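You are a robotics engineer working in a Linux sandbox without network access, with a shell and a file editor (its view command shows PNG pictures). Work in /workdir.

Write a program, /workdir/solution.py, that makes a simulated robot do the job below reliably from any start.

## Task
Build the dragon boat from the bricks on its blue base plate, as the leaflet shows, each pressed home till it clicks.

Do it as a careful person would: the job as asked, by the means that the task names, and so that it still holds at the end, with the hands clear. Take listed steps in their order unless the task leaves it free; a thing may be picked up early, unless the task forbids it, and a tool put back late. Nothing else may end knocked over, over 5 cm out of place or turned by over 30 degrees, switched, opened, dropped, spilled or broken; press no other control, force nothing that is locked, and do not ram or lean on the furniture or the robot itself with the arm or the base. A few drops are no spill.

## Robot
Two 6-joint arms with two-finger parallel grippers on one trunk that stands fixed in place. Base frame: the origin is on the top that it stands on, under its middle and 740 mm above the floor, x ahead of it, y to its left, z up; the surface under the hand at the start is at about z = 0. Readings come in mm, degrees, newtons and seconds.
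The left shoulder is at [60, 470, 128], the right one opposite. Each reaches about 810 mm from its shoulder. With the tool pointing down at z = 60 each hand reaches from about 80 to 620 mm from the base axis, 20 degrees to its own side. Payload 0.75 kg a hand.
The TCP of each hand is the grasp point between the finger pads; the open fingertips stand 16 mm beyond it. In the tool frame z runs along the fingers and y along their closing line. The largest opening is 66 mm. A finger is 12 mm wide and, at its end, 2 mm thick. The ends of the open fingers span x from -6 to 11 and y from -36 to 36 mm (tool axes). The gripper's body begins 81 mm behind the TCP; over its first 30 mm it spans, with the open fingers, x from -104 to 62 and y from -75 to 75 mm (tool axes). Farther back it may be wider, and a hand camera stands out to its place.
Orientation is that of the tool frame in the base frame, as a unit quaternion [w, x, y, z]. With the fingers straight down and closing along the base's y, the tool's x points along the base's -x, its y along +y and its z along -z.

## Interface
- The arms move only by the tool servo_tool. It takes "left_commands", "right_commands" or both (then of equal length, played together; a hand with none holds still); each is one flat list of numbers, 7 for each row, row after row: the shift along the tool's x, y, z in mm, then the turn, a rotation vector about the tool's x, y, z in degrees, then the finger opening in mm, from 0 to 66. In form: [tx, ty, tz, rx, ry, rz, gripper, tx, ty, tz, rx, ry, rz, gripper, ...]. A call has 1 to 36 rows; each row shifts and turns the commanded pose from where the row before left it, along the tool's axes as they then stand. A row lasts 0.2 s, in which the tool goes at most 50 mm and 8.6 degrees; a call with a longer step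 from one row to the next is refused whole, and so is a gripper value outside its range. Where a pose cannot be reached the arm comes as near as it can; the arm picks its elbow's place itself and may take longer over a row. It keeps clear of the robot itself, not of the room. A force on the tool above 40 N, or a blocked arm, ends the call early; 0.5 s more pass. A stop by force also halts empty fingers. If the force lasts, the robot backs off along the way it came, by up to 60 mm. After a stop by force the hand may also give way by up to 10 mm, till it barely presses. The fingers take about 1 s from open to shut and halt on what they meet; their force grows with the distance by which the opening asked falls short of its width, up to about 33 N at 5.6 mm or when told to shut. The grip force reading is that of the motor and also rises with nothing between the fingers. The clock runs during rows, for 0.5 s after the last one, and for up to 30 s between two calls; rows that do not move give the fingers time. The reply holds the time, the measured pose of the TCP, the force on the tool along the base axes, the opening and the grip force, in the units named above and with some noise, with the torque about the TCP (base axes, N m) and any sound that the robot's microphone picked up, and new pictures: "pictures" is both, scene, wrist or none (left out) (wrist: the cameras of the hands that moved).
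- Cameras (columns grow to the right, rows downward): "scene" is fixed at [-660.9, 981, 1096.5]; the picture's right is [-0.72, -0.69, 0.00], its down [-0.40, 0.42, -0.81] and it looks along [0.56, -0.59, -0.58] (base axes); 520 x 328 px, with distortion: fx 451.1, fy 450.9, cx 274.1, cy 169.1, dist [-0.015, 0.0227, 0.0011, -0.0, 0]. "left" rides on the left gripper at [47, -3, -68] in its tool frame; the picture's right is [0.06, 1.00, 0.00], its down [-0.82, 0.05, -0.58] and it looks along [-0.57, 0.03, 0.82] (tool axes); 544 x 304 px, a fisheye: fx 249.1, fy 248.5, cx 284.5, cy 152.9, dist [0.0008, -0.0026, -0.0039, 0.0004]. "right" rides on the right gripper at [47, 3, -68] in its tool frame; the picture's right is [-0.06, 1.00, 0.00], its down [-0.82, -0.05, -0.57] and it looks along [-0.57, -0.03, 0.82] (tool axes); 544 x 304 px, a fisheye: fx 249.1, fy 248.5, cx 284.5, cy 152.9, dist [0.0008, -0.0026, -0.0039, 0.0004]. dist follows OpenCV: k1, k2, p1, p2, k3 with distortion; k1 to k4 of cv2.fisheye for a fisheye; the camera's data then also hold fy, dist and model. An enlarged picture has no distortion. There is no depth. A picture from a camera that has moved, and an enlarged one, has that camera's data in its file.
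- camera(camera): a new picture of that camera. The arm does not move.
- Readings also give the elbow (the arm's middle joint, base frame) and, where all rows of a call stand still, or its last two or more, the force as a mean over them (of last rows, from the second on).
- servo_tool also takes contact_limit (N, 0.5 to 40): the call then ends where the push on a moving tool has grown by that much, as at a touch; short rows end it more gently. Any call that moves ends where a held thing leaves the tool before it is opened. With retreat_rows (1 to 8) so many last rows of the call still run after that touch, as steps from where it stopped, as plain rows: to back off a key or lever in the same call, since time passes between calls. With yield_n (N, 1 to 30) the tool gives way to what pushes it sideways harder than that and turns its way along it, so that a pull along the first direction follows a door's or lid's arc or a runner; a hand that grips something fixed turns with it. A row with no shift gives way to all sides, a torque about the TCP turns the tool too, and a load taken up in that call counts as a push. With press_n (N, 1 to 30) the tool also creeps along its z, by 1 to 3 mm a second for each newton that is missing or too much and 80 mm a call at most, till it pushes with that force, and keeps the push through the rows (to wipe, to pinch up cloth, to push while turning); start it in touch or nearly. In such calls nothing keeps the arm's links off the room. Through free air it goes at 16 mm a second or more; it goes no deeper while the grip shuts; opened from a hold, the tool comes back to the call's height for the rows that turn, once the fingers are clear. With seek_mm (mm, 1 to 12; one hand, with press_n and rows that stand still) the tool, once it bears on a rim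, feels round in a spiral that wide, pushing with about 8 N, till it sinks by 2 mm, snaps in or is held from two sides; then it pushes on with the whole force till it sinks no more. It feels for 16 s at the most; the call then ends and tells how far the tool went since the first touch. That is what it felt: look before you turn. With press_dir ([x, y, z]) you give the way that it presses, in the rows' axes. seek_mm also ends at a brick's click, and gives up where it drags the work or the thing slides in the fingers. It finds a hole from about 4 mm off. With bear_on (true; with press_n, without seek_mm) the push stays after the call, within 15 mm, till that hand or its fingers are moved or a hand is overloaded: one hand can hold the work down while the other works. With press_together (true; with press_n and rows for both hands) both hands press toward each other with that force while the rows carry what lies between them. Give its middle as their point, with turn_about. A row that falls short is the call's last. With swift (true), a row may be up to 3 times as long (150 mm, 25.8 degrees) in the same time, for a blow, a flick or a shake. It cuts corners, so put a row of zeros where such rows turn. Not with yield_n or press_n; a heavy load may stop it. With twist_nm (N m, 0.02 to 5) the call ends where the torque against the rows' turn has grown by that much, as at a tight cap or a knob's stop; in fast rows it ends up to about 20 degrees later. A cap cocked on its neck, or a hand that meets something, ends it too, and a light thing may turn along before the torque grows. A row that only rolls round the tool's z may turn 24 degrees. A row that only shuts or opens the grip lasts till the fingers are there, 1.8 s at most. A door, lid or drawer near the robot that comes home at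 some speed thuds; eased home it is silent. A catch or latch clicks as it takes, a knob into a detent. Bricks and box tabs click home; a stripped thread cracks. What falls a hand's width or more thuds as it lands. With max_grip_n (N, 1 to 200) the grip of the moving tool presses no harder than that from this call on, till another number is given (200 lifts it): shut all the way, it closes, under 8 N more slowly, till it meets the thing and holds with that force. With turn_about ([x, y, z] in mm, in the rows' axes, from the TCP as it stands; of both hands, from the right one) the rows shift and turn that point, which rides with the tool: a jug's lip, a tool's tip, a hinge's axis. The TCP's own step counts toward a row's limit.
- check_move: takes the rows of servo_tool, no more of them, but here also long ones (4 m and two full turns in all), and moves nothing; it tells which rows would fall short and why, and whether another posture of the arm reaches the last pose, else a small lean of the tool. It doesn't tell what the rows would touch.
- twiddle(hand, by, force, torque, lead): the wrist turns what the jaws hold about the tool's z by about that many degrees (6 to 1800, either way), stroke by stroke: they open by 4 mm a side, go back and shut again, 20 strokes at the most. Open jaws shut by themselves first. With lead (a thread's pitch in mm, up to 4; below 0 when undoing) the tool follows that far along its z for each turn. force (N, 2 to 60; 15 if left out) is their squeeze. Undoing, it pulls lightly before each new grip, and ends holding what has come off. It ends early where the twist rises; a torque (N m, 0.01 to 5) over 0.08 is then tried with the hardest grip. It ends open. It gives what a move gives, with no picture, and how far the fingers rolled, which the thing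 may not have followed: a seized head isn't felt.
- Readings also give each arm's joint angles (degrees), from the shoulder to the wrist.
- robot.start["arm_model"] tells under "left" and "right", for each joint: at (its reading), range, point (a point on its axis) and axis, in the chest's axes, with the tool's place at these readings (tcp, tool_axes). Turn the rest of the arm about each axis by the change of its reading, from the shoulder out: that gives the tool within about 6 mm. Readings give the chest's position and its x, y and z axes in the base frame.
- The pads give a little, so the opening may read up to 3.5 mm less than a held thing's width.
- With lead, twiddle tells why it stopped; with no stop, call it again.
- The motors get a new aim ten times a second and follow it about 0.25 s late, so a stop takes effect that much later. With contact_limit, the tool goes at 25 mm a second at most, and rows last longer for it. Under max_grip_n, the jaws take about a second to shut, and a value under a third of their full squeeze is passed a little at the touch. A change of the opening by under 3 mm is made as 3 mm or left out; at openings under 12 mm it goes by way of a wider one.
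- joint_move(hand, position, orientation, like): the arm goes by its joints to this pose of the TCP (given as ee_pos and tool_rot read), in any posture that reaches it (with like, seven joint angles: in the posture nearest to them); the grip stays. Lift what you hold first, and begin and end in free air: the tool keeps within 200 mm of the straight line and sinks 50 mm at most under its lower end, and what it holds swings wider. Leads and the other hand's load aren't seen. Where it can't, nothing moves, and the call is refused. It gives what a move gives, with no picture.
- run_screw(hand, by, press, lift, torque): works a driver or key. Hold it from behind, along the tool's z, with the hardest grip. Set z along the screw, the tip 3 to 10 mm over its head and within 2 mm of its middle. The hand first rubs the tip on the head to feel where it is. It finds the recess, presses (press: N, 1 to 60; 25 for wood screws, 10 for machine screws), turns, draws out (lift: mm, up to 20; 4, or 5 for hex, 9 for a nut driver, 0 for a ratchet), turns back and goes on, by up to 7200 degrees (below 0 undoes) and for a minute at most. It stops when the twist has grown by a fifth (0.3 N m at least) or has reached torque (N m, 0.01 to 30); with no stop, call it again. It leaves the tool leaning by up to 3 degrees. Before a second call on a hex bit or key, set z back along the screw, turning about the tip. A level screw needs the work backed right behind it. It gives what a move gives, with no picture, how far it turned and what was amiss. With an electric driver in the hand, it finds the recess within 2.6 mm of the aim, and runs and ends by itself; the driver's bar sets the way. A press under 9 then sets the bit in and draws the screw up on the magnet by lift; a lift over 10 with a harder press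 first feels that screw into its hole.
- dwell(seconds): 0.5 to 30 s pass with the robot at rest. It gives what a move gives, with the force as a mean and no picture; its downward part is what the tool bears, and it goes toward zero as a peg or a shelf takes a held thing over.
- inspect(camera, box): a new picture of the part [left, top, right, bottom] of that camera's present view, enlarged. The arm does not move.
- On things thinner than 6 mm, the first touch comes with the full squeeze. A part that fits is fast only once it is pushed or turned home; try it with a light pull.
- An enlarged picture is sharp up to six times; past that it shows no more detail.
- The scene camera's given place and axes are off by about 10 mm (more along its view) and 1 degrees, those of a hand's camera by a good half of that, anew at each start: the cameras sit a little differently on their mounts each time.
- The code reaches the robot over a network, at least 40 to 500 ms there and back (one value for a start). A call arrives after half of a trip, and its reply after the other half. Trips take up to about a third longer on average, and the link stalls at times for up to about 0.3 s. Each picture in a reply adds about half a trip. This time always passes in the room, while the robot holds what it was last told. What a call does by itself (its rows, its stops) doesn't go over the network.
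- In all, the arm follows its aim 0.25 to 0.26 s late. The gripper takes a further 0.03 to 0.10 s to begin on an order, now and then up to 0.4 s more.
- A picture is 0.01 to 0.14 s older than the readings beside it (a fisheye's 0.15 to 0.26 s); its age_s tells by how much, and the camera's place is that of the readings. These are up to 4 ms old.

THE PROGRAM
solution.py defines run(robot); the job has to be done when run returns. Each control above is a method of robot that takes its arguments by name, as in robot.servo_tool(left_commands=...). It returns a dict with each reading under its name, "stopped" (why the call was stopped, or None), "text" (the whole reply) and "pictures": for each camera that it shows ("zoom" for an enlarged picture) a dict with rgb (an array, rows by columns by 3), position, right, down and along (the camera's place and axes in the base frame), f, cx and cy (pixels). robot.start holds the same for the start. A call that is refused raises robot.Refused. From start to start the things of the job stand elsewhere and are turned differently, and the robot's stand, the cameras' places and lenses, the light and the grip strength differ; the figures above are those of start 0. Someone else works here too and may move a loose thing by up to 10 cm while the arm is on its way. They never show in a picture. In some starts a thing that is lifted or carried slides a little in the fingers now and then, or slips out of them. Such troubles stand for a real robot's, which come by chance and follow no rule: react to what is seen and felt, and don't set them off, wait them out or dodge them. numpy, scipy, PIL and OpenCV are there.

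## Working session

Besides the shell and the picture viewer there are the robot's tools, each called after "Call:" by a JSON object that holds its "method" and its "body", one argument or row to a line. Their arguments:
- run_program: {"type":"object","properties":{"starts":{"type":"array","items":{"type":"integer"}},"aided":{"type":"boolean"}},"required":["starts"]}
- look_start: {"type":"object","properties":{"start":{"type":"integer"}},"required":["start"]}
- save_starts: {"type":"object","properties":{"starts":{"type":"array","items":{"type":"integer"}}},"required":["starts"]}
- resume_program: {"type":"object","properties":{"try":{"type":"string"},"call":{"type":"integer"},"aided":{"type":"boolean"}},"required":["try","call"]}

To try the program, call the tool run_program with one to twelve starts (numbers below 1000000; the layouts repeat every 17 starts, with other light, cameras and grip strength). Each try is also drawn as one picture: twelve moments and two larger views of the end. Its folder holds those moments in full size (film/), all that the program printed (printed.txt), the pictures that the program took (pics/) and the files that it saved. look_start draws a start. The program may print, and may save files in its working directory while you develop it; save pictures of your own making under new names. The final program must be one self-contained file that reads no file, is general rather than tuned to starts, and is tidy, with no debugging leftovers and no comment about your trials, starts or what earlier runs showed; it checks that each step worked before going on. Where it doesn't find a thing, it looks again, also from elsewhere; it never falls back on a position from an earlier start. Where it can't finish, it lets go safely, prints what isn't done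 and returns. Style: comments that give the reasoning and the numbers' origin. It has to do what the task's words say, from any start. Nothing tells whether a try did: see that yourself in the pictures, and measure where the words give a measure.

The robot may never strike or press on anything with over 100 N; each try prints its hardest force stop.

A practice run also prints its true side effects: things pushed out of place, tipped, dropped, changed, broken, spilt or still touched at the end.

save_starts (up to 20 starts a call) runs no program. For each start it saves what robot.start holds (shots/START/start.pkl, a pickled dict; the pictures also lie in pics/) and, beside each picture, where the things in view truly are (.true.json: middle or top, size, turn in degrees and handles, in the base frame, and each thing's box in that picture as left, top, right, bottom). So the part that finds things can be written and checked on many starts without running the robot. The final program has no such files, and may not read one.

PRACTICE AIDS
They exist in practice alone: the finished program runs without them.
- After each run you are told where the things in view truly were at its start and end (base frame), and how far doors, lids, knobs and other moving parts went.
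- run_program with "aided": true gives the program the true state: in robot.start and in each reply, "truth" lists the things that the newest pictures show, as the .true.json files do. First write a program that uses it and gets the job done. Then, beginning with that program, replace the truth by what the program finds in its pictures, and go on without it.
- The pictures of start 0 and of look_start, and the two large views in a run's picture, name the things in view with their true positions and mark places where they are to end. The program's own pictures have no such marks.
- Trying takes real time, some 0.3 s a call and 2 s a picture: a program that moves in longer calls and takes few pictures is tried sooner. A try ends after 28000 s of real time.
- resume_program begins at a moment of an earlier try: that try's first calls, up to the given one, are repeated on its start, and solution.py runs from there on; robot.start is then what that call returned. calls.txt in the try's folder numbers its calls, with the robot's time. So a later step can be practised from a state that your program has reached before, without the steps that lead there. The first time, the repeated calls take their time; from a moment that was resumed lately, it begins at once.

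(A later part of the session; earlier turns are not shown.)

```bash
cd /workdir; cat dev/src/60_scene* dev/src/70_plan*
```

```text
# ---------------------------------------------------------------- the scene
MAT_HALF = np.array([160.0, 380.0])     # half the mat's depth and width, from pictures


def inside(T, half, points):
    """How far (mm) points lie inside the rectangle of that half size about T; negative outside."""
    return (half - np.abs(apply(inverse(T), points)[..., :2])).min(-1)


def like(T, kind, other):
    """Of the poses in which a part looks as it does at T, the one turned most like `other`."""
    return max((T @ turn(z=a) for a in kind.turns), key=lambda X: X[:3, 0] @ other[:3, 0])


def find_mat(pictures):
    """The pose of the mat-sized rectangle that takes in most grey and least else."""
    cell, found = 4, []
    grid = np.mgrid[0:700:cell, -600:600:cell, MAT:MAT + 1].reshape(3, 700 // cell, -1).transpose(1, 2, 0)
    greys = [has_colour(picture.rgb, 'grey').astype(np.float32) * 2 - 1 for picture in pictures]
    for yaw in np.arange(-4, 4.1, 0.5):     # the robot stands nearly square to the table
        votes, looks = 0, 1e-3
        for picture, grey in zip(pictures, greys):
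            points = apply(inverse(picture.eye) @ turn(z=yaw), grid)
            shown = picture.shows(points)
            votes, looks = votes + shown * picture.sample(grey, picture.project(points)), looks + shown
        size = tuple(int(2 * half / cell) + 1 for half in MAT_HALF[::-1])
        share = cv2.blur(votes / looks, size, borderType=cv2.BORDER_CONSTANT)
        found.append((share.max(), turn(z=yaw) @ shift(*grid.reshape(-1, 3)[share.argmax()])))
    return max(found, key=lambda entry: entry[0])[1]


class Scene:
    """What is where, as last seen. `built` and `todo` list kinds with their poses on the plate;
    `lost` is where a brick last was that has gone missing since the last search."""

    def __init__(self):
        self.plate = self.mat = self.lost = None
        self.loose, self.built, self.todo = [], [], leaflet_slots()
        self.boat, self.bricks = Shape().add(BASE, np.eye(4)), Shape()

    def add_built(self, part):
        self.loose.remove(part)
        self.built.append(self.todo.pop(0))
        self.boat.add(*self.built[-1])
        self.bricks.add(*self.built[-1])

    def add_loose(self, new):
        if self.bricks.holds(apply(inverse(self.plate), new.middle)):
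            return
        self.loose = [part for part in self.loose if not part.clashes(new)] + [new]
        # One more than the leaflet needs means that the one seen longest ago has been moved.
        for part in self.of_kind(new.kind)[:-self.wanted(new.kind)]:
            self.loose.remove(part)

    def lose(self, part):
        self.loose.remove(part)
        self.lost = part.middle

    def of_kind(self, kind):
        return [part for part in self.loose if part.kind is kind]

    def wanted(self, kind):
        return sum(other is kind for other, _ in self.todo)

    def alike(self, kind):
        """The kinds of the same colour that are still wanted."""
        return [other for other in KINDS if other.colour == kind.colour and self.wanted(other)]

    def slot_for(self, kind):
        return next(slot for other, slot in self.todo if other is kind)

    def missing(self):
        return [kind for kind in KINDS if len(self.of_kind(kind)) < self.wanted(kind)]

    def over_plate(self, point, margin=0):
        return inside(self.plate, BASE.half, point) > -margin

    def ground(self, points):
        """The height of the mat or the table under points."""
        return MAT * (inside(self.mat, MAT_HALF, points) > 0)

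    def parts(self, skip=None):
        """Every part with its pose; `skip` is a loose one, or the boat, to be left out."""
        parts = [(part.kind, part.T) for part in self.loose if part is not skip]
        if self.plate is not None and skip is not self.boat:
            parts += [(BASE, self.plate)] + [(kind, self.plate @ slot) for kind, slot in self.built]
        return parts

    def obstacles(self, skip):
        """Boxes round all that a hand must keep off, as (poses of their middles, half sizes)."""
        boxes = [(np.eye(4), [50, 50, 1000])]      # the robot's mast
        if self.mat is not None:
            # The leaflet's board stands 12 mm behind the mat and leans back by 30 degrees.
            boxes.append((self.mat @ shift(MAT_HALF[0] + 12, 0, 0) @ turn(y=30) @ shift(x=50), [50, 320, 330]))
        for kind, T in self.parts(skip):
            half_height = (kind.height + STUD_H) / 2
            boxes.append((T @ shift(z=half_height), [*kind.half, half_height]))
        return np.array([T for T, _ in boxes]), np.array([half for _, half in boxes], float)

    def room(self, poses, points, skip=None):
        """For each pose, how near (mm) the points riding on it come to any obstacle; negative inside one."""
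        boxes, halves = self.obstacles(skip)
        rooms = []
        for T in poses:
            gaps = np.abs((apply(T, points) - boxes[:, None, :3, 3]) @ boxes[:, :3, :3]) - halves[:, None]
            rooms.append((norm(np.maximum(gaps, 0)) + np.minimum(gaps.max(2), 0)).min())
        return np.array(rooms)

    def note_bricks(self, picture, level=0):
        """Brings the upright loose bricks up to date from a picture: those on the mat, or at that level on the boat."""
        kinds = [kind for kind in KINDS if self.wanted(kind)]
        found = recognise(picture, kinds, MAT + level, apply(self.plate, self.boat.studs))
        for kind, T, _ in sorted(found, key=lambda entry: entry[2]):
            if not level or self.over_plate(T[:3, 3]):
                self.add_loose(Part(kind, T))

    def clues(self, picture, kind, skip=None):
        """What may belong to a brick of that kind and to no known part: edges, pixels of its colour,
        and the pixels that are clear of other bricks."""
        bricks, plate = np.zeros((2, *picture.free.shape), bool)
        for other, T in self.parts(skip):
            # Grown by 9 pixels, some 5 mm, for what two looks may differ by.
            known = plate if other is BASE else bricks
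            known |= grown(outline_mask(picture, other, T), 9) & has_colour(picture.rgb, other.colour)
        colour = has_colour(picture.rgb, kind.colour) & ~bricks & ~plate
        solid = ~grown(~colour, 2)      # without glints and thin fringes
        return edge_map(picture) * grown(solid, 4), colour, ~grown(bricks, 3)

    def find_strays(self, picture, kind):
        """Yields bricks of that kind's colour that the picture seems to show in any attitude, and that are not known."""
        edges, colour, clear = self.clues(picture, kind)
        pixels = strays(edges * clear, picture.f / (picture.eye[2, 3] - MAT))
        # The leaflet, just behind the mat, has pictures of bricks.
        pixels = pixels[apply(inverse(self.mat), picture.on_level(pixels, MAT + 10))[:, 0] < MAT_HALF[0] + 8]
        for pixel in pixels[:6]:
            points = [picture.on_level([pixel], MAT + height)[0] for height in (10, 35, 60, 90)]
            points = points[:1] + [point for point in points[1:] if self.over_plate(point, 10)]
            stray, _ = match_anyhow(picture, self.alike(kind), edges, colour, points)
            if stray and not any(map(stray.clashes, self.loose)):
                yield stray

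    def find_again(self, picture, part):
        """What lies about where a part was seen, in any attitude and of any kind of its colour; None if nothing."""
        kinds = self.alike(part.kind)
        for kind, T, quality in recognise(picture, kinds, part.T[2, 3], apply(self.plate, self.boat.studs)):
            if quality > 0.7 and part.clashes(Part(kind, T)):
                return Part(kind, T)
        edges, colour, _ = self.clues(picture, part.kind, part)
        found, quality = match_anyhow(picture, kinds, edges, colour, [part.middle])
        return found if quality > 0.66 else None

    def blue_match(self, picture, plate, pixels, blue):
        """How well the pixels that are blue agree with the plate lying at that pose (0 to 1)."""
        points = apply(inverse(plate), picture.on_level(pixels, plate[2, 3] + PLATE_H))
        bare = inside(np.eye(4), BASE.half, points) > 0
        bare[bare] = ~self.bricks.hides(points[bare], apply(inverse(plate), picture.eye[:3, 3]))
        return (bare & blue).sum() / max((bare | blue).sum(), 1)

    def grid_guess(self, picture):
        """A level pose near the plate's last one that lines up with the blue studs now in view."""
        marks = stud_marks(picture, self.plate[2, 3] + BASE.studs[0, 2])
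        marks = marks[has_colour(np.median(rim_colours(picture, marks), 1), 'blue')] if len(marks) else marks
        level = flat(*self.plate[:3, 3], heading(self.plate))
        spots = apply(inverse(level), marks) @ [1, 1j, 0]
        steps = (spots[:, None] - spots).ravel()
        # Fourth powers make the steps to all four neighbours point the same way.
        twist = np.angle((steps[np.abs(np.abs(steps) - PITCH) < 2] ** 4).sum(), deg=True) / 4
        level = level @ turn(z=twist)
        phases = np.exp(2j * np.pi * (apply(inverse(level), marks)[:, :2] / PITCH - 0.5)).sum(0)
        return level @ shift(*np.angle(phases) / (2 * np.pi) * PITCH)

    def plate_guesses(self, picture):
        if not self.built:
            for _, T, _ in recognise(picture, [BASE]):
                yield like(T, BASE, turn(z=-90) if self.plate is None else self.plate)
        if self.plate is not None:
            yield self.plate
            yield self.grid_guess(picture)

    def note_boat(self, picture):
        """Brings the plate's pose up to date from a picture. Returns whether the picture shows it."""
        picture = copy.copy(picture)
        for part in self.loose:
            picture.cover(apply(inverse(picture.eye) @ part.T, part.kind.extremes))
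        pixels = np.argwhere(picture.free[::8, ::8])[:, ::-1] * 8
        blue = has_colour(picture.rgb[pixels[:, 1], pixels[:, 0]], 'blue')
        unmoved = None
        for T in self.plate_guesses(picture):
            # The studs fit just as well a whole pitch off; the blue outline tells which place is right.
            for _ in range(12):
                T, quality = fit_in_place(picture, self.boat, T, (5, 5, 5, 3, 3, 3))
                if unmoved is None and quality > 0.75 and self.plate is not None and off_by(T, self.plate) < 6:
                    unmoved = T
                tries = [T] + [T @ shift(*PITCH * np.array(way)) for way in SIDEWAYS]
                match = [self.blue_match(picture, X, pixels, blue) for X in tries]
                if max(match) < match[0] + 0.01:
                    break
                T = tries[np.argmax(match)]
            if quality > 0.6 and match[0] > 0.7 and blue.sum() > 60:
                self.plate = T
                return True
        # Close to a tall boat little blue shows, and that in shadow; but then its bricks leave no doubt.
        if unmoved is not None and self.built:
            self.plate = unmoved
        return self.plate is not None and self.plate is unmoved


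# ---------------------------------------------------------------- planning
ABOVE = 30      # height from which a brick is lined up: its underside clears a neighbour's studs (23.6)


def grip_at(point, yaw=0, tilt=0):
    """The tool's pose in a part's frame: the fingertips at that point, leaning about their closing line."""
    return flat(*point, yaw) @ DOWN @ turn(y=tilt) @ shift(*-TIP)


def tilt_of(G):
    """How far a tool leans about its closing line; positive with the camera's side up."""
    return np.degrees(np.arctan2(G[2, 0], -G[2, 2]))


def grip_point(kind):
    """Where the fingertips hold a brick: over the middle of what will bear it, and above the studs beside
    its place. Only the thin oars have to be taken a little lower than those studs' tops."""
    return np.array([-PITCH / 2 if kind.columns == 3 else 0, 0, 3.7 if kind is BROWN else 7])


def width_in(kind, grip):
    """A part's size along the closing line."""
    return np.ptp(kind.extremes @ grip[:3, 1])


def quarters(T):
    """How many quarter turns a part is from standing upright."""
    return round(lean(T) / 90)


def fit_to_press(kind, grip):
    """Whether a brick so held can be pressed home: upright, across its rows and near the right point."""
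    off = np.abs(apply(grip, TIP) - grip_point(kind))
    return lean(grip) > 172 and abs(grip[1, 1]) > 0.97 and off[0] < 6 and off[2] < (2 if kind is BROWN else 5)


def can_work(arm, G):
    """Whether the arm reaches a tool pose and the way in to it."""
    return arm.reaches(G) and arm.reaches(G @ shift(z=-45))


def can_press(arm, kind, grip, place):
    """With its elbow bent by less than 55 degrees an arm wobbles up and down too much to feel for studs."""
    return (fit_to_press(kind, grip) and can_work(arm, place @ grip)
            and arm.backward(place @ grip)[2] - arm.offsets[2] > 55)


def opening_for(scene, G, width, part=None):
    """The widest opening, 3 to 8 mm a side, that leaves the hand clear of other things, and the room left."""
    for opening in np.minimum(width + np.array([16, 12, 9, 6]), 66):
        room = scene.room([G, G @ shift(z=-15)], hand_points(opening), part).min()
        if room > 2.5:
            break
    # A brick may be seen up to 5 mm too low, and the hand that follows it is then no lower in truth.
    points = apply(G, hand_points(opening))
    return opening, min(room, (points[:, 2] - scene.ground(points)).min() + 5)


def letting_go(kind, grip):
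    """How to set a part so held on a level surface, so that it ends as near upright as the hand's bulk allows.

    Returns its pose as the fingers open and once it has settled, with the fingertips over the origin,
    and how far its middle sinks in between.
    """
    tilts = tilt_of(grip) + np.arange(0, 360, 2)
    ups = np.array([np.sin(np.radians(tilts)), 0 * tilts, -np.cos(np.radians(tilts))])    # in the tool frame
    body, hand = shift(*-TIP) @ inverse(grip), hand_points(width_in(kind, grip) + 8) - TIP
    floors = (apply(body, kind.extremes) @ ups).min(0)
    heights = apply(body, [0, 0, kind.height / 2]) @ ups - floors
    options = []
    # The hand has to stay above the surface even if it leans 3 degrees (0.05) more than meant.
    for start in np.flatnonzero((hand @ ups + 0.05 * hand[:, 2:] > np.minimum(floors, -1)).all(0)):
        end = start
        # It rolls downhill, and on over any ridge within 12 degrees, such as its studs' rims.
        while (lower := min((end, *range(end - 6, end + 7)), key=lambda n: heights[n % len(tilts)])) != end:
            end = lower
        end %= len(tilts)
        options.append((round(abs(wrap(2 * end)) / 90), heights[start] - heights[end], start, end))
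    _, fall, *ends = min(options)
    return *(shift(z=-floors[n]) @ DOWN @ turn(y=tilts[n]) @ body for n in ends), fall


class Hold:
    """A way for an arm to take a part. `T` is the part's pose, turned as the grip has it."""

    def __init__(self, arm, part, T, grip):
        self.arm, self.part, self.T, self.grip = arm, part, T, grip

    def gets_on(self, place):
        """Whether it serves to press the brick home at that place, or to turn a toppled one toward upright."""
        if quarters(self.T) == 0:
            return can_press(self.arm, self.part.kind, self.grip, place)
        return quarters(letting_go(self.part.kind, self.grip)[1]) < quarters(self.T)


def grips(kind, T):
    """Yields ways to grip a part that lies at T, in its own frame.

    An upright one is taken from above; a leaning hand reaches farther, and a crosswise one may fit where the
    other does not. A toppled one is taken along a level line across it, about which the hand can then turn
    it: the hand may lean by 50 degrees toward its camera and by 38 toward its housing.
    """
    toppled = quarters(T) > 0
    for yaw in np.arange(0, 360, 90) + (toppled and kind.form == 'round') * np.degrees(np.arctan2(T[2, 1], T[2, 0])):
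        point = np.r_[grip_point(kind)[:2], kind.height / 2] if toppled else grip_point(kind)
        if yaw % 180:
            # Crosswise, a pad would slip off a sloping face: such a brick is taken by its low end.
            point = [0, 0, SLOPE_LIP / 2 - 0.5 if kind.form == 'slope' else point[2]]
        square = T @ grip_at(point, yaw)
        if not toppled:
            yield from (grip_at(point, yaw, tilt) for tilt in (0, 15, -15, 30, -30))
        elif abs(square[2, 1]) < 0.5:
            yield from (grip_at(point, yaw, tilt - tilt_of(square)) for tilt in (0, 20, 30, 38, -25, -40, -50))


def holds(arms, part):
    """Yields the ways to take a brick that are within reach."""
    for T in (part.T @ turn(z=angle) for angle in part.kind.turns):
        for grip in grips(part.kind, T):
            if width_in(part.kind, grip) < (64 if quarters(T) else 56):
                yield from (Hold(arm, part, T, grip) for arm in arms if can_work(arm, T @ grip))


def choose_hold(scene, arms, parts, berth):
    """The best way to take one of the parts, given where the plate is to lie; None if there is none."""
    options = []
    for hold in (hold for part in parts for hold in holds(arms, part)):
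        arm, kind, G = hold.arm, hold.part.kind, hold.T @ hold.grip
        room, place = opening_for(scene, G, width_in(kind, hold.grip), hold.part)[1], berth @ scene.slot_for(kind)
        # In rising order of weight: little wrist roll and lean, the brick and its place near the arm, room for
        # the fingers, a grip on two full walls, no need to pass it on; for a toppled one a short fall, and headway.
        cost = (abs(arm.backward(G)[5]) / 50 + (180 - lean(G)) / 5 + norm(G[:3, 3] - arm.shoulder) / 100
                + 10 * max(0, 2.5 - room) + 20 * (kind.form == 'slope') * abs(hold.grip[0, 1])
                + 50 * (not hold.gets_on(place)))
        if quarters(hold.T):
            release, settled, fall = letting_go(kind, hold.grip)
            cost += (180 - lean(release @ hold.grip)) / 3 + 6 * fall + 100 * quarters(settled)
        else:
            cost += norm(place[:3, 3] - arm.shoulder) / 10
        if room > -3:
            options.append((cost, hold))
    return min(options, key=lambda option: option[0])[1] if options else None


def lies_well(scene, plate, margin):
    """Whether the plate lies level with the mat under the boat's whole keel and that far round it."""
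    keel = apply(plate, [[x, 0, 0] for x in (-6 * PITCH, 6 * PITCH)])
    return lean(plate) < 2.5 and inside(scene.mat, MAT_HALF, keel).min() > margin


def in_the_way(scene, plate):
    """The loose bricks that are within 6 mm of the plate's outline, were it to lie there."""
    return [part for part in scene.loose
            if inside(plate, BASE.half, apply(part.T, part.kind.outline[::3])).max() > -6]


def choose_berth(scene, arms):
    """Where the plate is to lie: where it is, if no press can tip it there and all its places are in reach.
    Else near there, square between the arms, with few bricks to be cleared."""
    # The keel is a pitch wide to either side, and a plate that is still bare will creep by some 12 mm.
    if lies_well(scene, scene.plate, PITCH + 12 * (not scene.built)) and all(
            any(can_press(arm, kind, grip_at(grip_point(kind), yaw), scene.plate @ slot)
                for arm in arms for yaw in (0, 180)) for kind, slot in scene.todo):
        return scene.plate
    options = []
    for x, y, yaw in itertools.product(range(180, 290, 5), range(-120, 121, 10), range(-115, -64, 5)):
        T = flat(x, y, MAT, yaw)
        if lies_well(scene, T, PITCH + 20):
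            options.append((norm(T[:2, 3] - scene.plate[:2, 3]) + 2 * abs(y) + 1.5 * abs(yaw + 90), T))
    options.sort(key=lambda option: option[0])
    _, berth = min(options[:600], key=lambda option: option[0] + 60 * len(in_the_way(scene, option[1])))
    return like(berth, BASE, scene.plate)


def choose_boat_grip(scene, arms, berth):
    """An arm, a grip on the plate and the opening that passes round it: by four rows of its middle studs
    while it is bare, later by a brick near its middle."""
    ways = [(slot @ grip_at(grip_point(kind), yaw), 42) for kind, slot in scene.built for yaw in (0, 180)
            if kind is not BROWN] or [(grip_at((0, 0, PLATE_H + 0.8), yaw), 61) for yaw in range(0, 360, 90)]
    options = []
    for arm, (grip, opening) in itertools.product(arms, ways):
        ends = ((scene.plate @ grip, None if scene.built else scene.boat), (berth @ grip, scene.boat))
        if all(can_work(arm, G) and scene.room([G], hand_points(opening), skip)[0] > 2 for G, skip in ends):
            cost = abs(arm.backward(berth @ grip)[5]) + norm(scene.plate[:3, 3] - arm.shoulder) + 5 * norm(grip[:2, 3])
            options.append((cost, arm, grip, opening))
    return min(options, key=lambda option: option[0])[1:] if options else None


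def free_spots(scene, arm, near, berth):
    """Yields the load's poses, as it is let go and once it has settled, at free spots on the mat that the arm
    can reach; those nearest to a point first."""
    kind, grip = arm.load.kind, inverse(arm.load.T)
    release, settled, _ = letting_go(kind, grip)
    x, y = np.mgrid[-MAT_HALF[0]:MAT_HALF[0]:10, -MAT_HALF[1]:MAT_HALF[1]:10]
    points = apply(scene.mat, np.c_[x.ravel(), y.ravel(), 0 * x.ravel()])
    points = points[scene.room([shift(*point) for point in points], [[0, 0, 3]]) > kind.half.min() + 6]
    outline, hand = apply(settled, kind.outline[::2]), hand_points(width_in(kind, grip) + 8)
    for point, yaw in itertools.product(points[np.argsort(norm(points - near))], range(0, 360, 30)):
        T = flat(*point, yaw)
        if (inside(scene.mat, MAT_HALF, apply(T, outline)).min() > 4 and can_work(arm, T @ release @ grip)
                and inside(berth, BASE.half, apply(T, outline)).max() < -12
                and scene.room([T], outline)[0] > 6 and scene.room([T @ release @ grip], hand)[0] > 4):
            yield T @ release, T @ settled


def choose_spot(scene, arms, arm, berth):
    """Where to put down the arm's load: if possible where an arm can get on with it, even if it ends 8 mm
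    farther from that arm than meant. The plate lies, or is to lie, at `berth`."""
    kind = arm.load.kind
    place = berth @ scene.slot_for(kind)
    spots = list(itertools.islice(free_spots(scene, arm, (2 * place[:3, 3] + arm.tool[:3, 3]) / 3, berth), 1500))
    for spot in spots[::3]:
        for hold in holds(arms, Part(kind, spot[1])):
            G = hold.T @ hold.grip
            if (hold.gets_on(place) and opening_for(scene, G, width_in(kind, hold.grip))[1] > 2.5
                    and can_work(hold.arm, shift(*8 * unit(G[:3, 3] - hold.arm.shoulder)) @ G)):
                return spot
    return spots[0] if spots else None
```

```bash
cd /workdir; sed -n 1,280p dev/src/80_builder.py
```

```text
# ---------------------------------------------------------------- building
# Looks that cover the mat and its surroundings; each takes in about 300 mm.
SURVEY = [np.array([x, side * y, MAT]) for side in (1, -1)
          for x, y in ((190, 70), (190, 210), (230, 350), (400, 350), (400, 210), (400, 70))]
# (distance, yaw, tilt) of the looks at the plate that tell the arms' errors: they work every joint.
CALIBRATION_VIEWS = ((270, 0, (0, 0)), (230, 60, (0, 0)), (230, -60, (0, 0)), (230, 0, (18, 0)), (230, 0, (-18, 0)),
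                     (240, 20, (0, -20)), (230, -20, (0, 15)), (240, 120, (0, -10)), (240, -120, (0, -10)))
# Resting on the studs, a brick is STUD_H above its place. Within about 0.5 mm of it, their rounded tops let it
# drop by 0.9 mm: below this height it has caught.
CAUGHT = 3.6
# Where it is slid to, in two rounds (mm along and across the boat): its place as seen, then all round that.
FEELING = (((0, 0), (-0.9, 0)), ((0, 0.8), (0.9, 0), (0, -0.8), (-0.9, 0)))


class Unfinished(Exception):
    """The job cannot be carried on."""


def offset(T, slot):
    """How far a pose on the plate is from a slot: along the boat, across it and up."""
    return T[:3, 3] - slot[:3, 3]


def has_caught(T, slot):
    off = offset(T, slot)
    return off[2] < CAUGHT and norm(off[:2]) < 0.8


class Builder:
    def __init__(self, robot):
        self.scene, self.link = Scene(), Link(robot)
        self.arms = [Arm(self.link, 'left'), Arm(self.link, 'right')]
        self.fast = 0       # the link's count of clicks when the last brick had been built in
        self.well_calibrated = False

    # ------------------------------------------------------------ getting about

    def go(self, arm, goal, with_boat=False):
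        """Moves to a pose, as low as leaves 12 mm between the hand, its load and all that is known."""
        scene, points = self.scene, hand_points(max(arm.grip, arm.opening))
        if arm.load:
            points = np.vstack([points, apply(arm.load.T, arm.load.kind.outline[::3])])
        if with_boat:
            points = np.vstack([points, apply(inverse(arm.tool) @ scene.plate, BASE.outline[::3])])
        routes = []
        for swerve, height in itertools.product((False, True), np.arange(min(arm.tool[2, 3], goal[2, 3]), 330, 8)):
            route = [shift(z=max(0, height - T[2, 3])) @ T for T in (arm.tool, goal)]
            if swerve:      # to where the hand has room to turn, between the mast and the leaflet
                route[1:1] = [shift(x=np.clip(T[0, 3], 210, 330) - T[0, 3]) @ T for T in route]
            poses = route[:1] + [T for leg in zip(route, route[1:]) for T in arm.line(*leg, 80)]
            room = scene.room(poses, points, scene.boat if with_boat else None).min()
            routes.append((round(min(room, 12)) - 5 * sum(not arm.reaches(T, 0) for T in poses), route))
            if routes[-1][0] == 12:
                break
        for T in max(routes, key=lambda entry: entry[0])[1] + [goal]:
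            if off_by(arm.tool, T) > 3:
                arm.move(T, 60 if with_boat else 150)

    def park(self, arm):
        home = flat(260, 340 * arm.sign, 220, 0) @ DOWN
        if off_by(arm.tool, home) > 40:
            self.go(arm, home)

    def travel(self, arm, goal):
        """Only one arm is over the work at a time."""
        self.park(next(other for other in self.arms if other is not arm))
        self.go(arm, goal)

    def nearest(self, point):
        return min(self.arms, key=lambda arm: (not arm.load, norm(point - arm.shoulder)))

    # ------------------------------------------------------------ looking

    def look_at(self, arm, target, distance=260, yaw=0, tilt=(0, 0)):
        """A wide picture of the target, or None if the arm has no safe pose for it."""
        for T in arm.viewpoints(target, distance, yaw, tilt):
            if arm.reaches(T) and T[2, 3] > 90 and self.scene.room([T], hand_points(66))[0] > 20:
                self.travel(arm, T)
                return arm.look(WIDE)
        return None

    def find_boat(self):
        """Looks for the plate where it last was, then all over the mat, following any blue that shows."""
        scene = self.scene
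        for target in ([] if scene.plate is None else [scene.plate[:3, 3]]) + SURVEY:
            for _ in range(2):
                picture = self.look_at(self.nearest(target), target, 290)
                if picture is None:
                    break
                if scene.note_boat(picture):
                    return picture
                blue = np.argwhere(has_colour(picture.rgb, 'blue') & (picture.free > 0))[:, ::-1]
                if len(blue) < 2000:
                    break
                target = np.median(picture.on_level(blue, MAT), 0)
                if scene.plate is not None:
                    scene.plate = pose(scene.plate[:3, :3], target)
        raise Unfinished('the base plate is not to be found')

    def calibrate(self):
        """Works out each camera's mount from its fingers, and the joints' errors from looks at the plate."""
        for arm in self.arms:
            self.park(arm)
            for distance in (230, 180, 280, 200):
                self.look_at(arm, SURVEY[1] * [1.5, arm.sign, 1], distance)
                if find_fingers(arm):
                    break
            else:
                raise Unfinished(f'the {arm.side} camera does not show its fingers')
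        self.find_boat()
        sightings, worst = [], 0
        for arm, view in itertools.product(self.arms, CALIBRATION_VIEWS):
            picture = self.look_at(arm, self.scene.plate[:3, 3], *view)
            if picture and self.scene.note_boat(picture):
                sightings.append((arm, arm.joints, inverse(picture.eye) @ self.scene.plate))
                self.scene.plate, worst = solve_arms(self.arms, [sightings])
            elif picture:
                self.find_boat()
        self.well_calibrated = all(sum(seer is arm for seer, _, _ in sightings) >= 6 for arm in self.arms)
        if worst > 3:
            # The plate was moved between two of the looks, or one of them misled: find out which.
            groupings = ([[sightings[:n], sightings[n:]] for n in range(1, len(sightings))]
                         + [[sightings[:n] + sightings[n + 1:]] for n in range(len(sightings))])
            solve_arms(self.arms, min(groupings, key=lambda series: solve_arms(self.arms, series)[1]))
            self.find_boat()

    def survey(self):
        pictures = []
        for target in SURVEY[::-1]:
            picture = self.look_at(self.nearest(target), target)
            if picture:
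                self.scene.note_bricks(picture)
                pictures.append(picture)
        self.scene.mat = find_mat(pictures)
        for picture in pictures:
            self.note_strays(picture)

    def note_strays(self, picture):
        """Takes a second, slanting look at whatever in a picture may be a missing brick that does not stand
        upright. It looks at the studs or at the hollow underside, for from above the two are easily confused."""
        scene = self.scene
        for kind in scene.missing():
            for stray in scene.find_strays(picture, kind):
                arm = self.nearest(stray.middle)
                yaw = (np.degrees(np.arctan2(stray.T[1, 2], stray.T[0, 2])) - arm.outward(stray.middle) + 90) % 180 - 90
                second = self.look_at(arm, stray.middle, 200, yaw, (0, -25))
                found = second and scene.find_again(second, stray)
                if found:
                    scene.add_loose(found)
                if kind not in scene.missing():
                    break

    def search(self):
        """Looks for missing bricks: first round where one was lost, then everywhere."""
        scene, targets = self.scene, SURVEY
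        if scene.lost is not None:
            lost, scene.lost = np.r_[scene.lost[:2], MAT], None
            targets = [lost] + sorted([lost + 70 * np.array(way) for way in SIDEWAYS] + SURVEY,
                                      key=lambda target: (self.nearest(target) is not self.nearest(lost),
                                                          norm(target - lost)))
        # Light glares on a brick from one side only, so a second round looks from another.
        for yaw, target in itertools.product((0, 50), targets):
            picture = self.look_at(self.nearest(target), target, 290 if scene.over_plate(target, 40) else 260, yaw)
            if picture:
                if scene.over_plate(target, 60) and scene.note_boat(picture):
                    scene.note_bricks(picture, scene.todo[0][1][2, 3])
                scene.note_bricks(picture)
                self.note_strays(picture)
            if not scene.missing():
                return

    def watch_boat(self, arm):
        """A close picture that shows the boat where it was."""
        before, picture = self.scene.plate, arm.look(CLOSE)
        if not self.scene.note_boat(picture) or off_by(self.scene.plate, before) > 12:
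            raise Mishap('the boat is not where it was seen')
        return picture

    def watch(self, arm):
        """The load's pose on the plate. One picture shows both, so the arm's errors drop out."""
        self.watch_boat(arm)
        if arm.load.doubts:
            raise Mishap(f'the {arm.load.kind.name} does not show in the fingers')
        return inverse(self.scene.plate) @ arm.held

    # ------------------------------------------------------------ handling

    def take(self, parts, berth):
        """Closes in on the handiest of the parts, looking again at each stage, and grips and lifts it."""
        scene = self.scene
        neighbours = [other for other in scene.loose if any(norm(other.middle - part.middle) < 70 for part in parts)]
        hold = choose_hold(scene, self.arms, parts, berth) or choose_hold(scene, self.arms, neighbours, berth)
        if hold is None:
            scene.lose(parts[0])
            raise Mishap(f'the {parts[0].kind.name} cannot be reached where it was seen')
        arm, part, T, grip, kind = hold.arm, hold.part, hold.T, hold.grip, hold.part.kind
        width = width_in(kind, grip)
        arm.grip = 66
        self.travel(arm, T @ grip @ shift(z=-45))
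        picture = arm.look(CLOSE)
        found = scene.find_again(picture, part)
        if found:
            if found.kind is not kind or off_by(like(found.T, kind, T), T) > 20:
                scene.loose.remove(part)
                scene.add_loose(found)
                raise Mishap(f'the {kind.name} looks otherwise from close by')
            T = like(found.T, kind, T)
        arm.grip = opening_for(scene, T @ grip, width, part)[0]
        for height in (45, 24, 0):
            # The tighter the opening, the truer the aim has to be.
            within = min(1.5, (arm.grip - width) / 2 - 0.5)
            for _ in range(4):
                if height < 45:
                    arm.move(T @ grip @ shift(z=-height), 60, within=0.7 * within)
                    picture = arm.look(CLOSE)
                T, quality = fit_in_place(picture, kind, T, (3,) * 6)
                if quality < 0.55:
                    scene.lose(part)
                    raise Mishap(f'the {kind.name} is not where it was seen')
                part.T, miss = T, off_by(arm.tool, T @ grip @ shift(z=-height))
                if height == 45 or miss < within:
                    break
            else:
                if miss > 4:
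                    raise Mishap(f'the fingers do not get down to the {kind.name}')
        # Closing centres the part and squares it to the pads; the rest of its offset stays.
        rest = six(inverse(arm.tool) @ T @ grip) * [1, 0, 1, 0, 1, kind.form == 'round']
        opening = arm.grip
        arm.set_grip(0)
        if abs(arm.opening + PADS - width) > 3.5:
            arm.set_grip(opening)
            raise Mishap(f'the fingers did not close properly on the {kind.name}')
        scene.loose.remove(part)
        arm.load = Part(kind, nudge(rest) @ inverse(grip))
        arm.move(shift(z=ABOVE) @ arm.tool, 80)
        arm.look(CLOSE)

    def let_go(self, arm, play, T):
        """Opens by that much more than the load is wide and draws clear. The load is expected to stay at T."""
        part, arm.load = Part(arm.load.kind, T), None
        self.scene.loose.append(part)
        arm.set_grip(min(arm.opening + PADS + play, 66))
        arm.move(arm.tool @ shift(z=-ABOVE), 60)
        return part

    def put_down(self, arm, berth):
        scene, kind = self.scene, arm.load.kind
        spot = choose_spot(scene, self.arms, arm, berth)
        if spot is None:
            raise Unfinished(f'there is no room to put down the {kind.name}')
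        release, settled = spot
        self.travel(arm, shift(z=ABOVE) @ release @ inverse(arm.load.T))
        scene.note_bricks(arm.look(CLOSE))
        if scene.room([settled], kind.outline)[0] < 2:
            raise Mishap(f'something lies where the {kind.name} was to be put down')
        arm.move(shift(z=-1.5) @ release @ inverse(arm.load.T), 50)
        self.let_go(arm, 8, settled)
        scene.note_bricks(arm.look(CLOSE))

    def carry_boat(self, berth):
        """Lifts the plate, with whatever is built on it, and lays it at the berth."""
        scene = self.scene
        choice = choose_boat_grip(scene, self.arms, berth)
        if choice is None:
            raise Unfinished('the base plate lies where it can neither be built on nor be moved')
        arm, grip, opening = choice
        arm.grip = opening
        self.travel(arm, scene.plate @ grip @ shift(z=-45))
        self.watch_boat(arm)
        for height in (10, 10, 0, 0):
            arm.move(scene.plate @ grip @ shift(z=-height), 60, within=0.8)
            self.watch_boat(arm)
        arm.set_grip(0)
        try:
            if arm.opening < opening - 15:
                raise Mishap('the fingers did not close properly on the boat')
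            held = inverse(arm.tool) @ scene.plate
            arm.move(shift(z=12) @ arm.tool, 40)
```

```bash
cd /workdir; sed -n 281,540p dev/src/80_builder.py; cat dev/src/90_run.py; cat dev/debug.py; cat dev/exp/drop.py; cat dev/mk.sh
```

```text
            scene.plate = arm.tool @ held
            self.go(arm, shift(z=12) @ berth @ inverse(held), with_boat=True)
            arm.move(berth @ inverse(held), 40)
            scene.plate = berth
        finally:
            arm.set_grip(opening + 1)
        arm.move(shift(z=45) @ arm.tool, 60)
        self.find_boat()
        if not scene.built:
            scene.plate = like(scene.plate, BASE, turn(z=-90))
            if not self.well_calibrated:
                # It lay too far from one arm for most of the looks. Now both can take them: begin afresh.
                scene.mat, scene.loose = None, []

    # ------------------------------------------------------------ pressing home

    def line_up(self, arm, place):
        """Brings the load to a pose on the plate by eye. Returns whether it has caught on its studs instead,
        as it may if it slides down in the fingers; lifting it again would then lift the boat."""
        for _ in range(4):
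            arm.move(self.scene.plate @ place @ inverse(arm.load.T), 60, within=1.3)
            T = self.watch(arm)
            if has_caught(T, self.scene.todo[0][1]):
                return True
            if not fit_to_press(arm.load.kind, inverse(arm.load.T)):
                raise Mishap(f'the {arm.load.kind.name} has slid in the fingers')
            if off_by(T, place) < 1.8:
                break
        if off_by(T, place) > 5:
            raise Mishap(f'the {arm.load.kind.name} does not line up with its place')
        return False

    def slide(self, arm, slot, spot, low):
        """Slides the load on the studs to a spot near its place, going by the joints' readings.
        Returns whether it dropped below the height `low` on the way, or stuck fast."""
        plate, trail = self.scene.plate, []
        for number in range(6):
            T = inverse(plate) @ arm.held
            off = offset(T, slot)
            way, trail = spot - off[:2], trail[-3:] + [off]
            if off[2] < low and norm(off[:2]) < 1.3 or number > 2 and np.ptp(trail, axis=0)[:2].max() < 0.35:
                return True
            if norm(way) < 0.3 or number == 5:
                return False
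            # Friction holds it back by about a millimetre, and going a little too far does no harm.
            way += (0.5 if number else 1.0) * unit(way)
            arm.rub(plate[:2, :2] @ way, wrap(heading(slot) - heading(T)), afresh=number == 0)

    def find_studs(self, arm, slot, start):
        """Sets the load on the studs at `start`, and slides it till it drops. Returns whether it seems to have."""
        arm.touch_down(self.scene.plate @ shift(z=STUD_H) @ start @ inverse(arm.load.T))
        for number in range(len(FEELING) + 1):
            T = self.watch(arm)
            off = offset(T, slot)
            if has_caught(T, slot) or number == len(FEELING) or norm(off[:2]) > 5:
                return has_caught(T, slot)
            # If it is still high, it hardly touches. In free air a newton would take it about a millimetre lower.
            arm.bear(arm.thrust + 2 * number + np.clip(off[2] - STUD_H, 0, 3))
            low = min(offset(inverse(self.scene.plate) @ arm.held, slot)[2] - 0.4, CAUGHT)
            if any(self.slide(arm, slot, np.sign(off[0]) * np.array(spot), low) for spot in FEELING[number]):
                return True

    def drive_home(self, arm, slot):
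        """Pushes ever harder till the load clicks, and any joint under it that has popped.
        Returns False if it still stands on top of the studs."""
        def height():
            return offset(inverse(self.scene.plate) @ arm.held, slot)[2]

        def has_sunk():
            # Studs that have not caught give by 0.4 mm at most. No mishap is raised here: lifting a brick
            # that is half way home would lift the boat.
            self.scene.note_boat(arm.look(CLOSE))
            return height() < max(start - 0.55, 2.0)

        start, due, force = height(), max(self.link.fast, len(self.scene.built)) + 1, 14
        while not arm.push(self.scene.plate @ slot @ inverse(arm.load.T), force) and self.link.fast < due:
            more = min(6, 38 - norm(arm.force), 44 - force)     # a reading of 40 N would stop the arm
            if more < 1.5 or force > 25 and not has_sunk():
                break
            force += more
        return self.link.fast >= due or has_sunk()

    def press_home(self, arm):
        scene = self.scene
        kind, slot = scene.todo[0]
        # The brick lands a little toward the head, so that its drop can be felt against the height it had
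        # there. That also keeps it from rubbing down a neighbour and shoving the light plate about. But the
        # orange ones stand on their towers' rear edges, where a drag to the rear could lever a joint open.
        beside = scene.bricks.holds([apply(slot, kind.corners)[:, 0].min() - 2, 0, slot[2, 3] + kind.height / 2])
        start = shift(x=2.0 if beside else -1.5 if kind is ORANGE else 1.5) @ slot
        self.travel(arm, shift(z=ABOVE) @ scene.plate @ start @ inverse(arm.load.T))
        self.watch(arm)
        if beside:
            self.line_up(arm, shift(z=ABOVE - 3) @ start)
        for _ in range(4):
            caught = self.line_up(arm, shift(z=STUD_H + 3) @ start) or self.find_studs(arm, slot, start)
            home = caught and self.drive_home(arm, slot)
            arm.ease()
            if home:
                if kind is BROWN:
                    # Beside an oar the fingers stand between studs, and could prise the bricks there loose.
                    # So they open only a little, and the boat is lifted to drop clear of them as they do.
                    arm.move(shift(z=2.5) @ arm.tool, 20)
                return self.confirm(self.let_go(arm, 1.8 if kind is BROWN else 12, scene.plate @ slot))
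        raise Mishap(f'the {kind.name} does not find its studs')

    def hover(self, spot, height, opening):
        """Brings the handiest pair of fingertips over a pose on the plate. Returns the arm and its grip there."""
        plate = self.scene.plate
        arm, grip = min(((arm, spot @ grip_at((0, 0, 0), yaw)) for arm in self.arms for yaw in (0, 180)),
                        key=lambda way: (not can_work(way[0], plate @ way[1]), off_by(way[0].tool, plate @ way[1])))
        arm.grip = opening
        self.travel(arm, plate @ grip @ shift(z=-height))
        return arm, grip

    def tamp(self, kind, slot):
        """Presses a brick with a fingertip on each of a column's two studs: the first and the last column
        that is borne from below, is bare, and has no tall neighbour."""
        def filled(x, z):
            return self.scene.boat.holds(apply(slot, [x, 0, z]))

        columns = sorted(x for x in kind.studs[:, 0] if filled(x, -2) and not filled(x, kind.height + 2)
                         and not any(filled(x + step, kind.height + 12) for step in (-PITCH, PITCH)))
        for x in {*columns[:1], *columns[-1:]}:
            arm, grip = self.hover(slot @ shift(x, 0, kind.height + STUD_H), 20, opening=PITCH - 3)
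            for height in (20, 7):
                arm.move(self.scene.plate @ grip @ shift(z=-height), 60, within=1.0)
                self.watch_boat(arm)
            fast = self.link.fast
            for force in (10, 18, 26, 32):
                if arm.push(self.scene.plate @ grip, force) or self.link.fast > fast or norm(arm.force) > 32:
                    break
            arm.ease()
            arm.move(shift(z=20) @ arm.tool, 60)

    def mend(self):
        """Presses brick after brick, the latest first, till every joint that has popped has clicked again."""
        for kind, slot in self.scene.built[::-1]:
            if self.link.fast < len(self.scene.built):
                self.tamp(kind, slot)

    def confirm(self, part):
        """Checks that a brick that lies at its place is level with it and has clicked; if not, presses it again."""
        scene = self.scene
        kind, slot = scene.todo[0]
        for tamped in range(3):
            arm, _ = self.hover(slot @ shift(*grip_point(kind)), ABOVE, opening=44)
            seen = like(inverse(scene.plate) @ part.T, kind, slot)
            picture = self.watch_boat(arm)
            T, quality = max((fit_in_place(picture, kind, scene.plate @ X, (3,) * 6) for X in (slot, seen)),
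                             key=lambda entry: entry[1])
            if quality < 0.45:
                scene.lose(part)
                raise Mishap(f'the {kind.name} does not show at its place')
            part.T, off = T, offset(inverse(scene.plate) @ T, slot)
            if off[2] < 1.2 and norm(off[:2]) < 1.5 and (self.link.fast > self.fast or tamped):
                scene.add_built(part)
                if self.link.fast <= self.fast:
                    self.mend()
                self.fast = self.link.fast
                return None
            if off[2] > 2.5 and (tamped or norm(off[:2]) > 1):
                return self.take([part], scene.plate)
            if tamped < 2:
                self.tamp(kind, slot)
        raise Mishap(f'the {kind.name} does not go home')

    # ------------------------------------------------------------ the job

    def step(self):
        """Does the one thing that is due next, going by what is held and where things were last seen."""
        scene = self.scene
        kind, slot = scene.todo[0]
        berth = choose_berth(scene, self.arms)
        holder = next((arm for arm in self.arms if arm.load), None)
        placed = [part for part in scene.of_kind(kind)
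                  if off_by(like(part.T, kind, scene.plate @ slot), scene.plate @ slot) < 8]
        # Bricks that have fallen on the plate, or that lie where it has to go, are cleared first.
        clutter = ([part for part in scene.loose if scene.over_plate(part.middle)]
                   or berth is not scene.plate and in_the_way(scene, berth))
        if holder:
            if (berth is scene.plate and not clutter and holder.load.kind is kind and holder.load.doubts < 3
                    and can_press(holder, kind, inverse(holder.load.T), berth @ slot)):
                self.press_home(holder)
            else:
                self.put_down(holder, berth)
        elif scene.lost is not None or not scene.of_kind(kind):
            self.search()
            if not scene.of_kind(kind):
                raise Unfinished(f'no {kind.name} is to be found')
        elif placed:
            self.confirm(placed[0])
        elif clutter or berth is scene.plate:
            self.take(clutter or scene.of_kind(kind), berth)
        else:
            self.carry_boat(berth)

    def finish(self):
        """Sees to it that all joints have clicked, and takes a last look at the top of each tower."""
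        scene = self.scene
        self.mend()
        tops = [(kind, slot) for kind, slot in scene.built if not any(map(scene.bricks.holds, apply(slot, kind.studs)))]
        picture = self.find_boat()
        for kind, slot in tops:
            T, quality = fit_in_place(picture, kind, scene.plate @ slot, (1,) * 6)
            if quality < 0.45 or off_by(T, scene.plate @ slot) > 3:
                raise Unfinished(f'the {kind.name} no longer shows at its place')
        if self.link.fast < len(scene.built):
            raise Unfinished('all bricks are in their places, but not all were heard to click')

    def recover(self):
        """Draws clear after a mishap, and finds out what is still held and where the boat is."""
        for arm in self.arms:
            if arm.tool[2, 3] < 200:
                arm.back_off()
            if arm.load and arm.opening < 10:       # no brick is under 15 mm wide
                self.scene.lost, arm.load = arm.held[:3, 3], None
                arm.set_grip(66)
        self.find_boat()

    def build(self):
        scene, troubled, tries = self.scene, False, 0
        while True:
            # Righting a toppled brick, or clearing a berth for the plate, takes a dozen steps.
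            done, tries = len(scene.built), tries + 1
            if tries > 24:
                raise Unfinished('too many tries have come to nothing')
            try:
                if troubled:
                    self.recover()
                troubled = False
                if scene.mat is None:
                    self.calibrate()
                    self.survey()
                elif scene.todo:
                    self.step()
                else:
                    return self.finish()
            except Mishap as mishap:
                print(f'Trying again: {mishap}.')
                troubled = True
            tries *= len(scene.built) == done

    def withdraw(self):
        """Puts down what is held, and takes the hands clear."""
        for arm in self.arms:
            try:
                if arm.load:
                    self.put_down(arm, self.scene.plate)
                self.park(arm)
            except (Mishap, Unfinished) as reason:
                print(f'The {arm.side} hand stays where it is: {reason}.')


def run(robot):
    builder = Builder(robot)
    try:
        builder.build()
        print('The dragon boat is built.')
    except Unfinished as reason:
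        print(f'Not finished: {reason}.')
        if builder.scene.todo:
            print('Still to be put on:', ', '.join(kind.name for kind, _ in builder.scene.todo) + '.')
    builder.withdraw()


# ---- development only
import pickle, time, os
np.set_printoptions(precision=1, suppress=True, linewidth=250)
LOG=open('log.txt','w'); B=[None]; CALLS=[0]; LAST=[{'clock':0}]; META={}; Q=[0,0]; NM=[0]
LIMIT=[20,2500,5]
def log(*a): print('%4d'%CALLS[0],*a,file=LOG,flush=True)
def hook(cls,name,before=None,after=None):
    f=getattr(cls,name) if cls else globals()[name]
    def g(*a,**k):
        if before: before(*a,**k)
        try: r=f(*a,**k)
        except (Mishap,Unfinished) as e:
            if not hasattr(e,'logged'): e.logged=1; log('  !!',name,e)
            raise
        if after: after(r,*a,**k)
        return r
    setattr(cls,name,g) if cls else globals().__setitem__(name,g)
def extra(r): return [l[:170] for l in r['text'].split('\n') if l.startswith('heard')]+([r['stopped'][:150]] if r.get('stopped') else [])
def called(r,link,control,**k):
    if 'clock' in r: LAST[0]=r
    x=extra(r)
    if x: log('   send',control,'t%.0f'%LAST[0]['clock'],x)
hook(Link,'call',before=lambda *a,**k:CALLS.__setitem__(0,CALLS[0]+1),after=called)
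hook(Builder,'__init__',after=lambda r,s,robot:B.__setitem__(0,s))
def keep(p,arm,box,**k):
    sc=B[0].scene; p.n=CALLS[0]
    cv2.imwrite('p%04d.jpg'%p.n,p.rgb[...,::-1],[1,96])
    META[p.n]=dict(f=p.f,c=p.centre,eye=p.eye,tool=arm.tool,mount=arm.mount,opening=arm.opening,side=arm.side,plate=sc.plate,built=len(sc.built),load=arm.load and (arm.load.kind.name,arm.load.T),loose=[(q.kind.name,q.T) for q in sc.loose],mat=sc.mat,offsets=arm.offsets)
hook(Arm,'look',after=keep)
_fit=fit
def fit(*a,**k):
    r=_fit(*a,**k); Q[0]=max(Q[0],r[1]); return r
hook(Arm,'track_load',before=lambda a,p:Q.__setitem__(0,0),after=lambda r,a,p:setattr(a,'q',Q[0]))
_fip=fit_in_place
def fit_in_place(p,shape,T,spread,**o):
    r=_fip(p,shape,T,spread,**o); Q[1]=r[1]; return r
def inhand(arm):
    g=inverse(arm.load.T); return np.r_[apply(g,TIP)-grip_point(arm.load.kind),np.degrees(g[:2,2])]
def rel(arm):
    sc=B[0].scene; slot=sc.todo[0][1]; T=inverse(sc.plate)@arm.held; return np.r_[offset(T,slot),six(T@inverse(slot))[3:]]
def F(a): return LAST[0].get(a.side+'_wrist_force')
hook(Builder,'watch',after=lambda r,s,arm:log('    rel',rel(arm),'hand',inhand(arm),'q %.2f %.2f'%(arm.q,Q[1]),'plate',six(s.scene.plate)[[0,1,2,5]]))
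hook(Scene,'add_built',before=lambda s,p:log('  BUILT',len(s.built)+1,six(inverse(s.plate@s.todo[0][1])@like(p.T,p.kind,s.plate@s.todo[0][1])),'fast',B[0].link.fast,'t%.0f'%LAST[0]['clock'],'%.2f'%Q[1]))
def chosen(h,*a):
    if h: log('take',h.arm.side,h.part.kind.name,h.T[:3,3],'studs',h.T[:3,2],'yaw %.0f'%heading(h.T),'tilt %.0f'%tilt_of(h.T@h.grip),'rel %.0f'%tilt_of(h.grip))
hook(None,'choose_hold',after=chosen)
def took(r,s,*a):
    for arm in s.arms:
        if arm.load: log('    held',inhand(arm),'q %.2f'%arm.q,'g',arm.opening)
hook(Builder,'take',after=took)
hook(Builder,'press_home',before=lambda s,a:log('press',a.side,a.load.kind.name))
hook(Builder,'put_down',before=lambda s,a,b:log('put_down',a.side,a.load.kind.name))
hook(None,'choose_spot',after=lambda r,*a:r and log('   spot',r[0][:3,3],'lean %.0f -> %.0f'%(lean(r[0]),lean(r[1]))))
hook(Builder,'carry_boat',before=lambda s,b:log('carry_plate',six(s.scene.plate),six(b)),after=lambda r,s,b:log('  plate',six(s.scene.plate)))
hook(Builder,'calibrate',after=lambda r,s:log('calibrated',six(s.scene.plate),[a.offsets for a in s.arms]))
hook(Builder,'survey',after=lambda r,s:log('survey',len(s.scene.loose),'missing',[k.name for k in s.scene.missing()]))
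hook(Builder,'search',before=lambda s:log('search',[k.name for k in s.scene.missing()],s.scene.lost),after=lambda r,s:log('  searched',[k.name for k in s.scene.missing()]))
hook(Scene,'find_again',after=lambda r,s,p,part:log('  again',part.kind.name,part.middle,part.T[:3,2],'->',r and (r.kind.name,r.middle,r.T[:3,2])) if not r or r.kind is not part.kind or off_by(like(r.T,r.kind,part.T),part.T)>10 or quarters(r.T) else 0)
hook(Builder,'find_boat',after=lambda r,s:log('find_boat',six(s.scene.plate)))
hook(Builder,'tamp',before=lambda s,k,slot:log('tamp',k.name))
hook(Builder,'recover',before=lambda s:NM.__setitem__(0,NM[0]+1))
def brake(s):
    if os.path.exists('/workdir/STOP') or NM[0]>LIMIT[2] or len(s.scene.built)>=LIMIT[0] or LAST[0]['clock']>LIMIT[1]: raise Unfinished('stopped for development')
hook(Builder,'step',before=brake)
def relq(a): return rel(a)[[0,1,2,5]] if a.load else ''
hook(Arm,'rub',after=lambda r,a,w,y,afresh:log('   rub','*' if afresh else ' ',(inverse(B[0].scene.plate)[:2,:2]@w),'->',relq(a),'lead',(a.aim-a.joints)[3:],'F',a.force))
hook(Arm,'touch_down',after=lambda r,a,g:log('   touch','F',F(a)))
hook(Arm,'bear',after=lambda r,a,f:log('   bear %.1f'%f,relq(a),a.force))
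hook(Arm,'push',after=lambda r,a,g,f:log('   push %.0f'%f,'F',F(a),relq(a),'fast',a.link.fast,'t%.0f'%LAST[0]['clock']))
_run=run
def run(robot):
    t=time.process_time()
    try: _run(robot)
    finally: pickle.dump(META,open('meta.pkl','wb')); log('cpu %.0f'%(time.process_time()-t),'t%.0f'%LAST[0]['clock'])
LIMIT[:]=[21,3600,22]
RNG=[None]; DONE=set(); P=[0.3,0.06]
_press=Builder.press_home
def press(s,arm):
    n=len(s.scene.built); rng=RNG[0]=RNG[0] or np.random.default_rng(int(s.link.robot.start['pictures']['scene']['rgb'].sum()))
    new=n not in DONE; DONE.add(n)
    if new and rng.random()<P[0]:
        kind,slot=s.scene.todo[0]; goal=shift(z=ABOVE)@s.scene.plate@slot@inverse(arm.load.T); share=rng.choice([0,0.4,0.7,0.85,1])
        T=arm.line(arm.tool,goal,5); T=T[int(share*(len(T)-1))]; T[2,3]=max(T[2,3],goal[2,3] if share else 0)+15
        T=T@turn(y=rng.uniform(-25,25))
        if arm.reaches(T): s.travel(arm,T)
        log('DROP',kind.name,share,arm.held[:3,3])
        arm.set_grip(66); arm.set_grip(0); raise Mishap('dropped on purpose')
    _press(s,arm)
Builder.press_home=press
_step=Builder.step; MOVED=set()
def step(s):
    sc=s.scene; n=len(sc.built)
    if RNG[0] and n not in MOVED and not any(a.load for a in s.arms):
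        MOVED.add(n)
        if RNG[0].random()<P[1]:
            for _ in range(200):
                T=shift(*RNG[0].uniform(-70,70,2))@sc.plate@turn(z=RNG[0].uniform(-30,30))
                if lies_well(sc,T,-5) and not in_the_way(sc,T) and off_by(T,sc.plate)>40 and choose_boat_grip(sc,s.arms,T):
                    old=sc.plate; log('SHOVE',six(T)); s.carry_boat(T); sc.plate=old; break
    _step(s)
Builder.step=step
#!/bin/bash
# mk.sh [experiment.py]: builds solution.py from the sources (+ debugging + experiment)
cd /workdir
if [ "$1" = final ]; then cat dev/src/*.py > solution.py; else cat dev/src/*.py dev/debug.py $1 > solution.py; fi
python -c "import ast;ast.parse(open('solution.py').read())"
```

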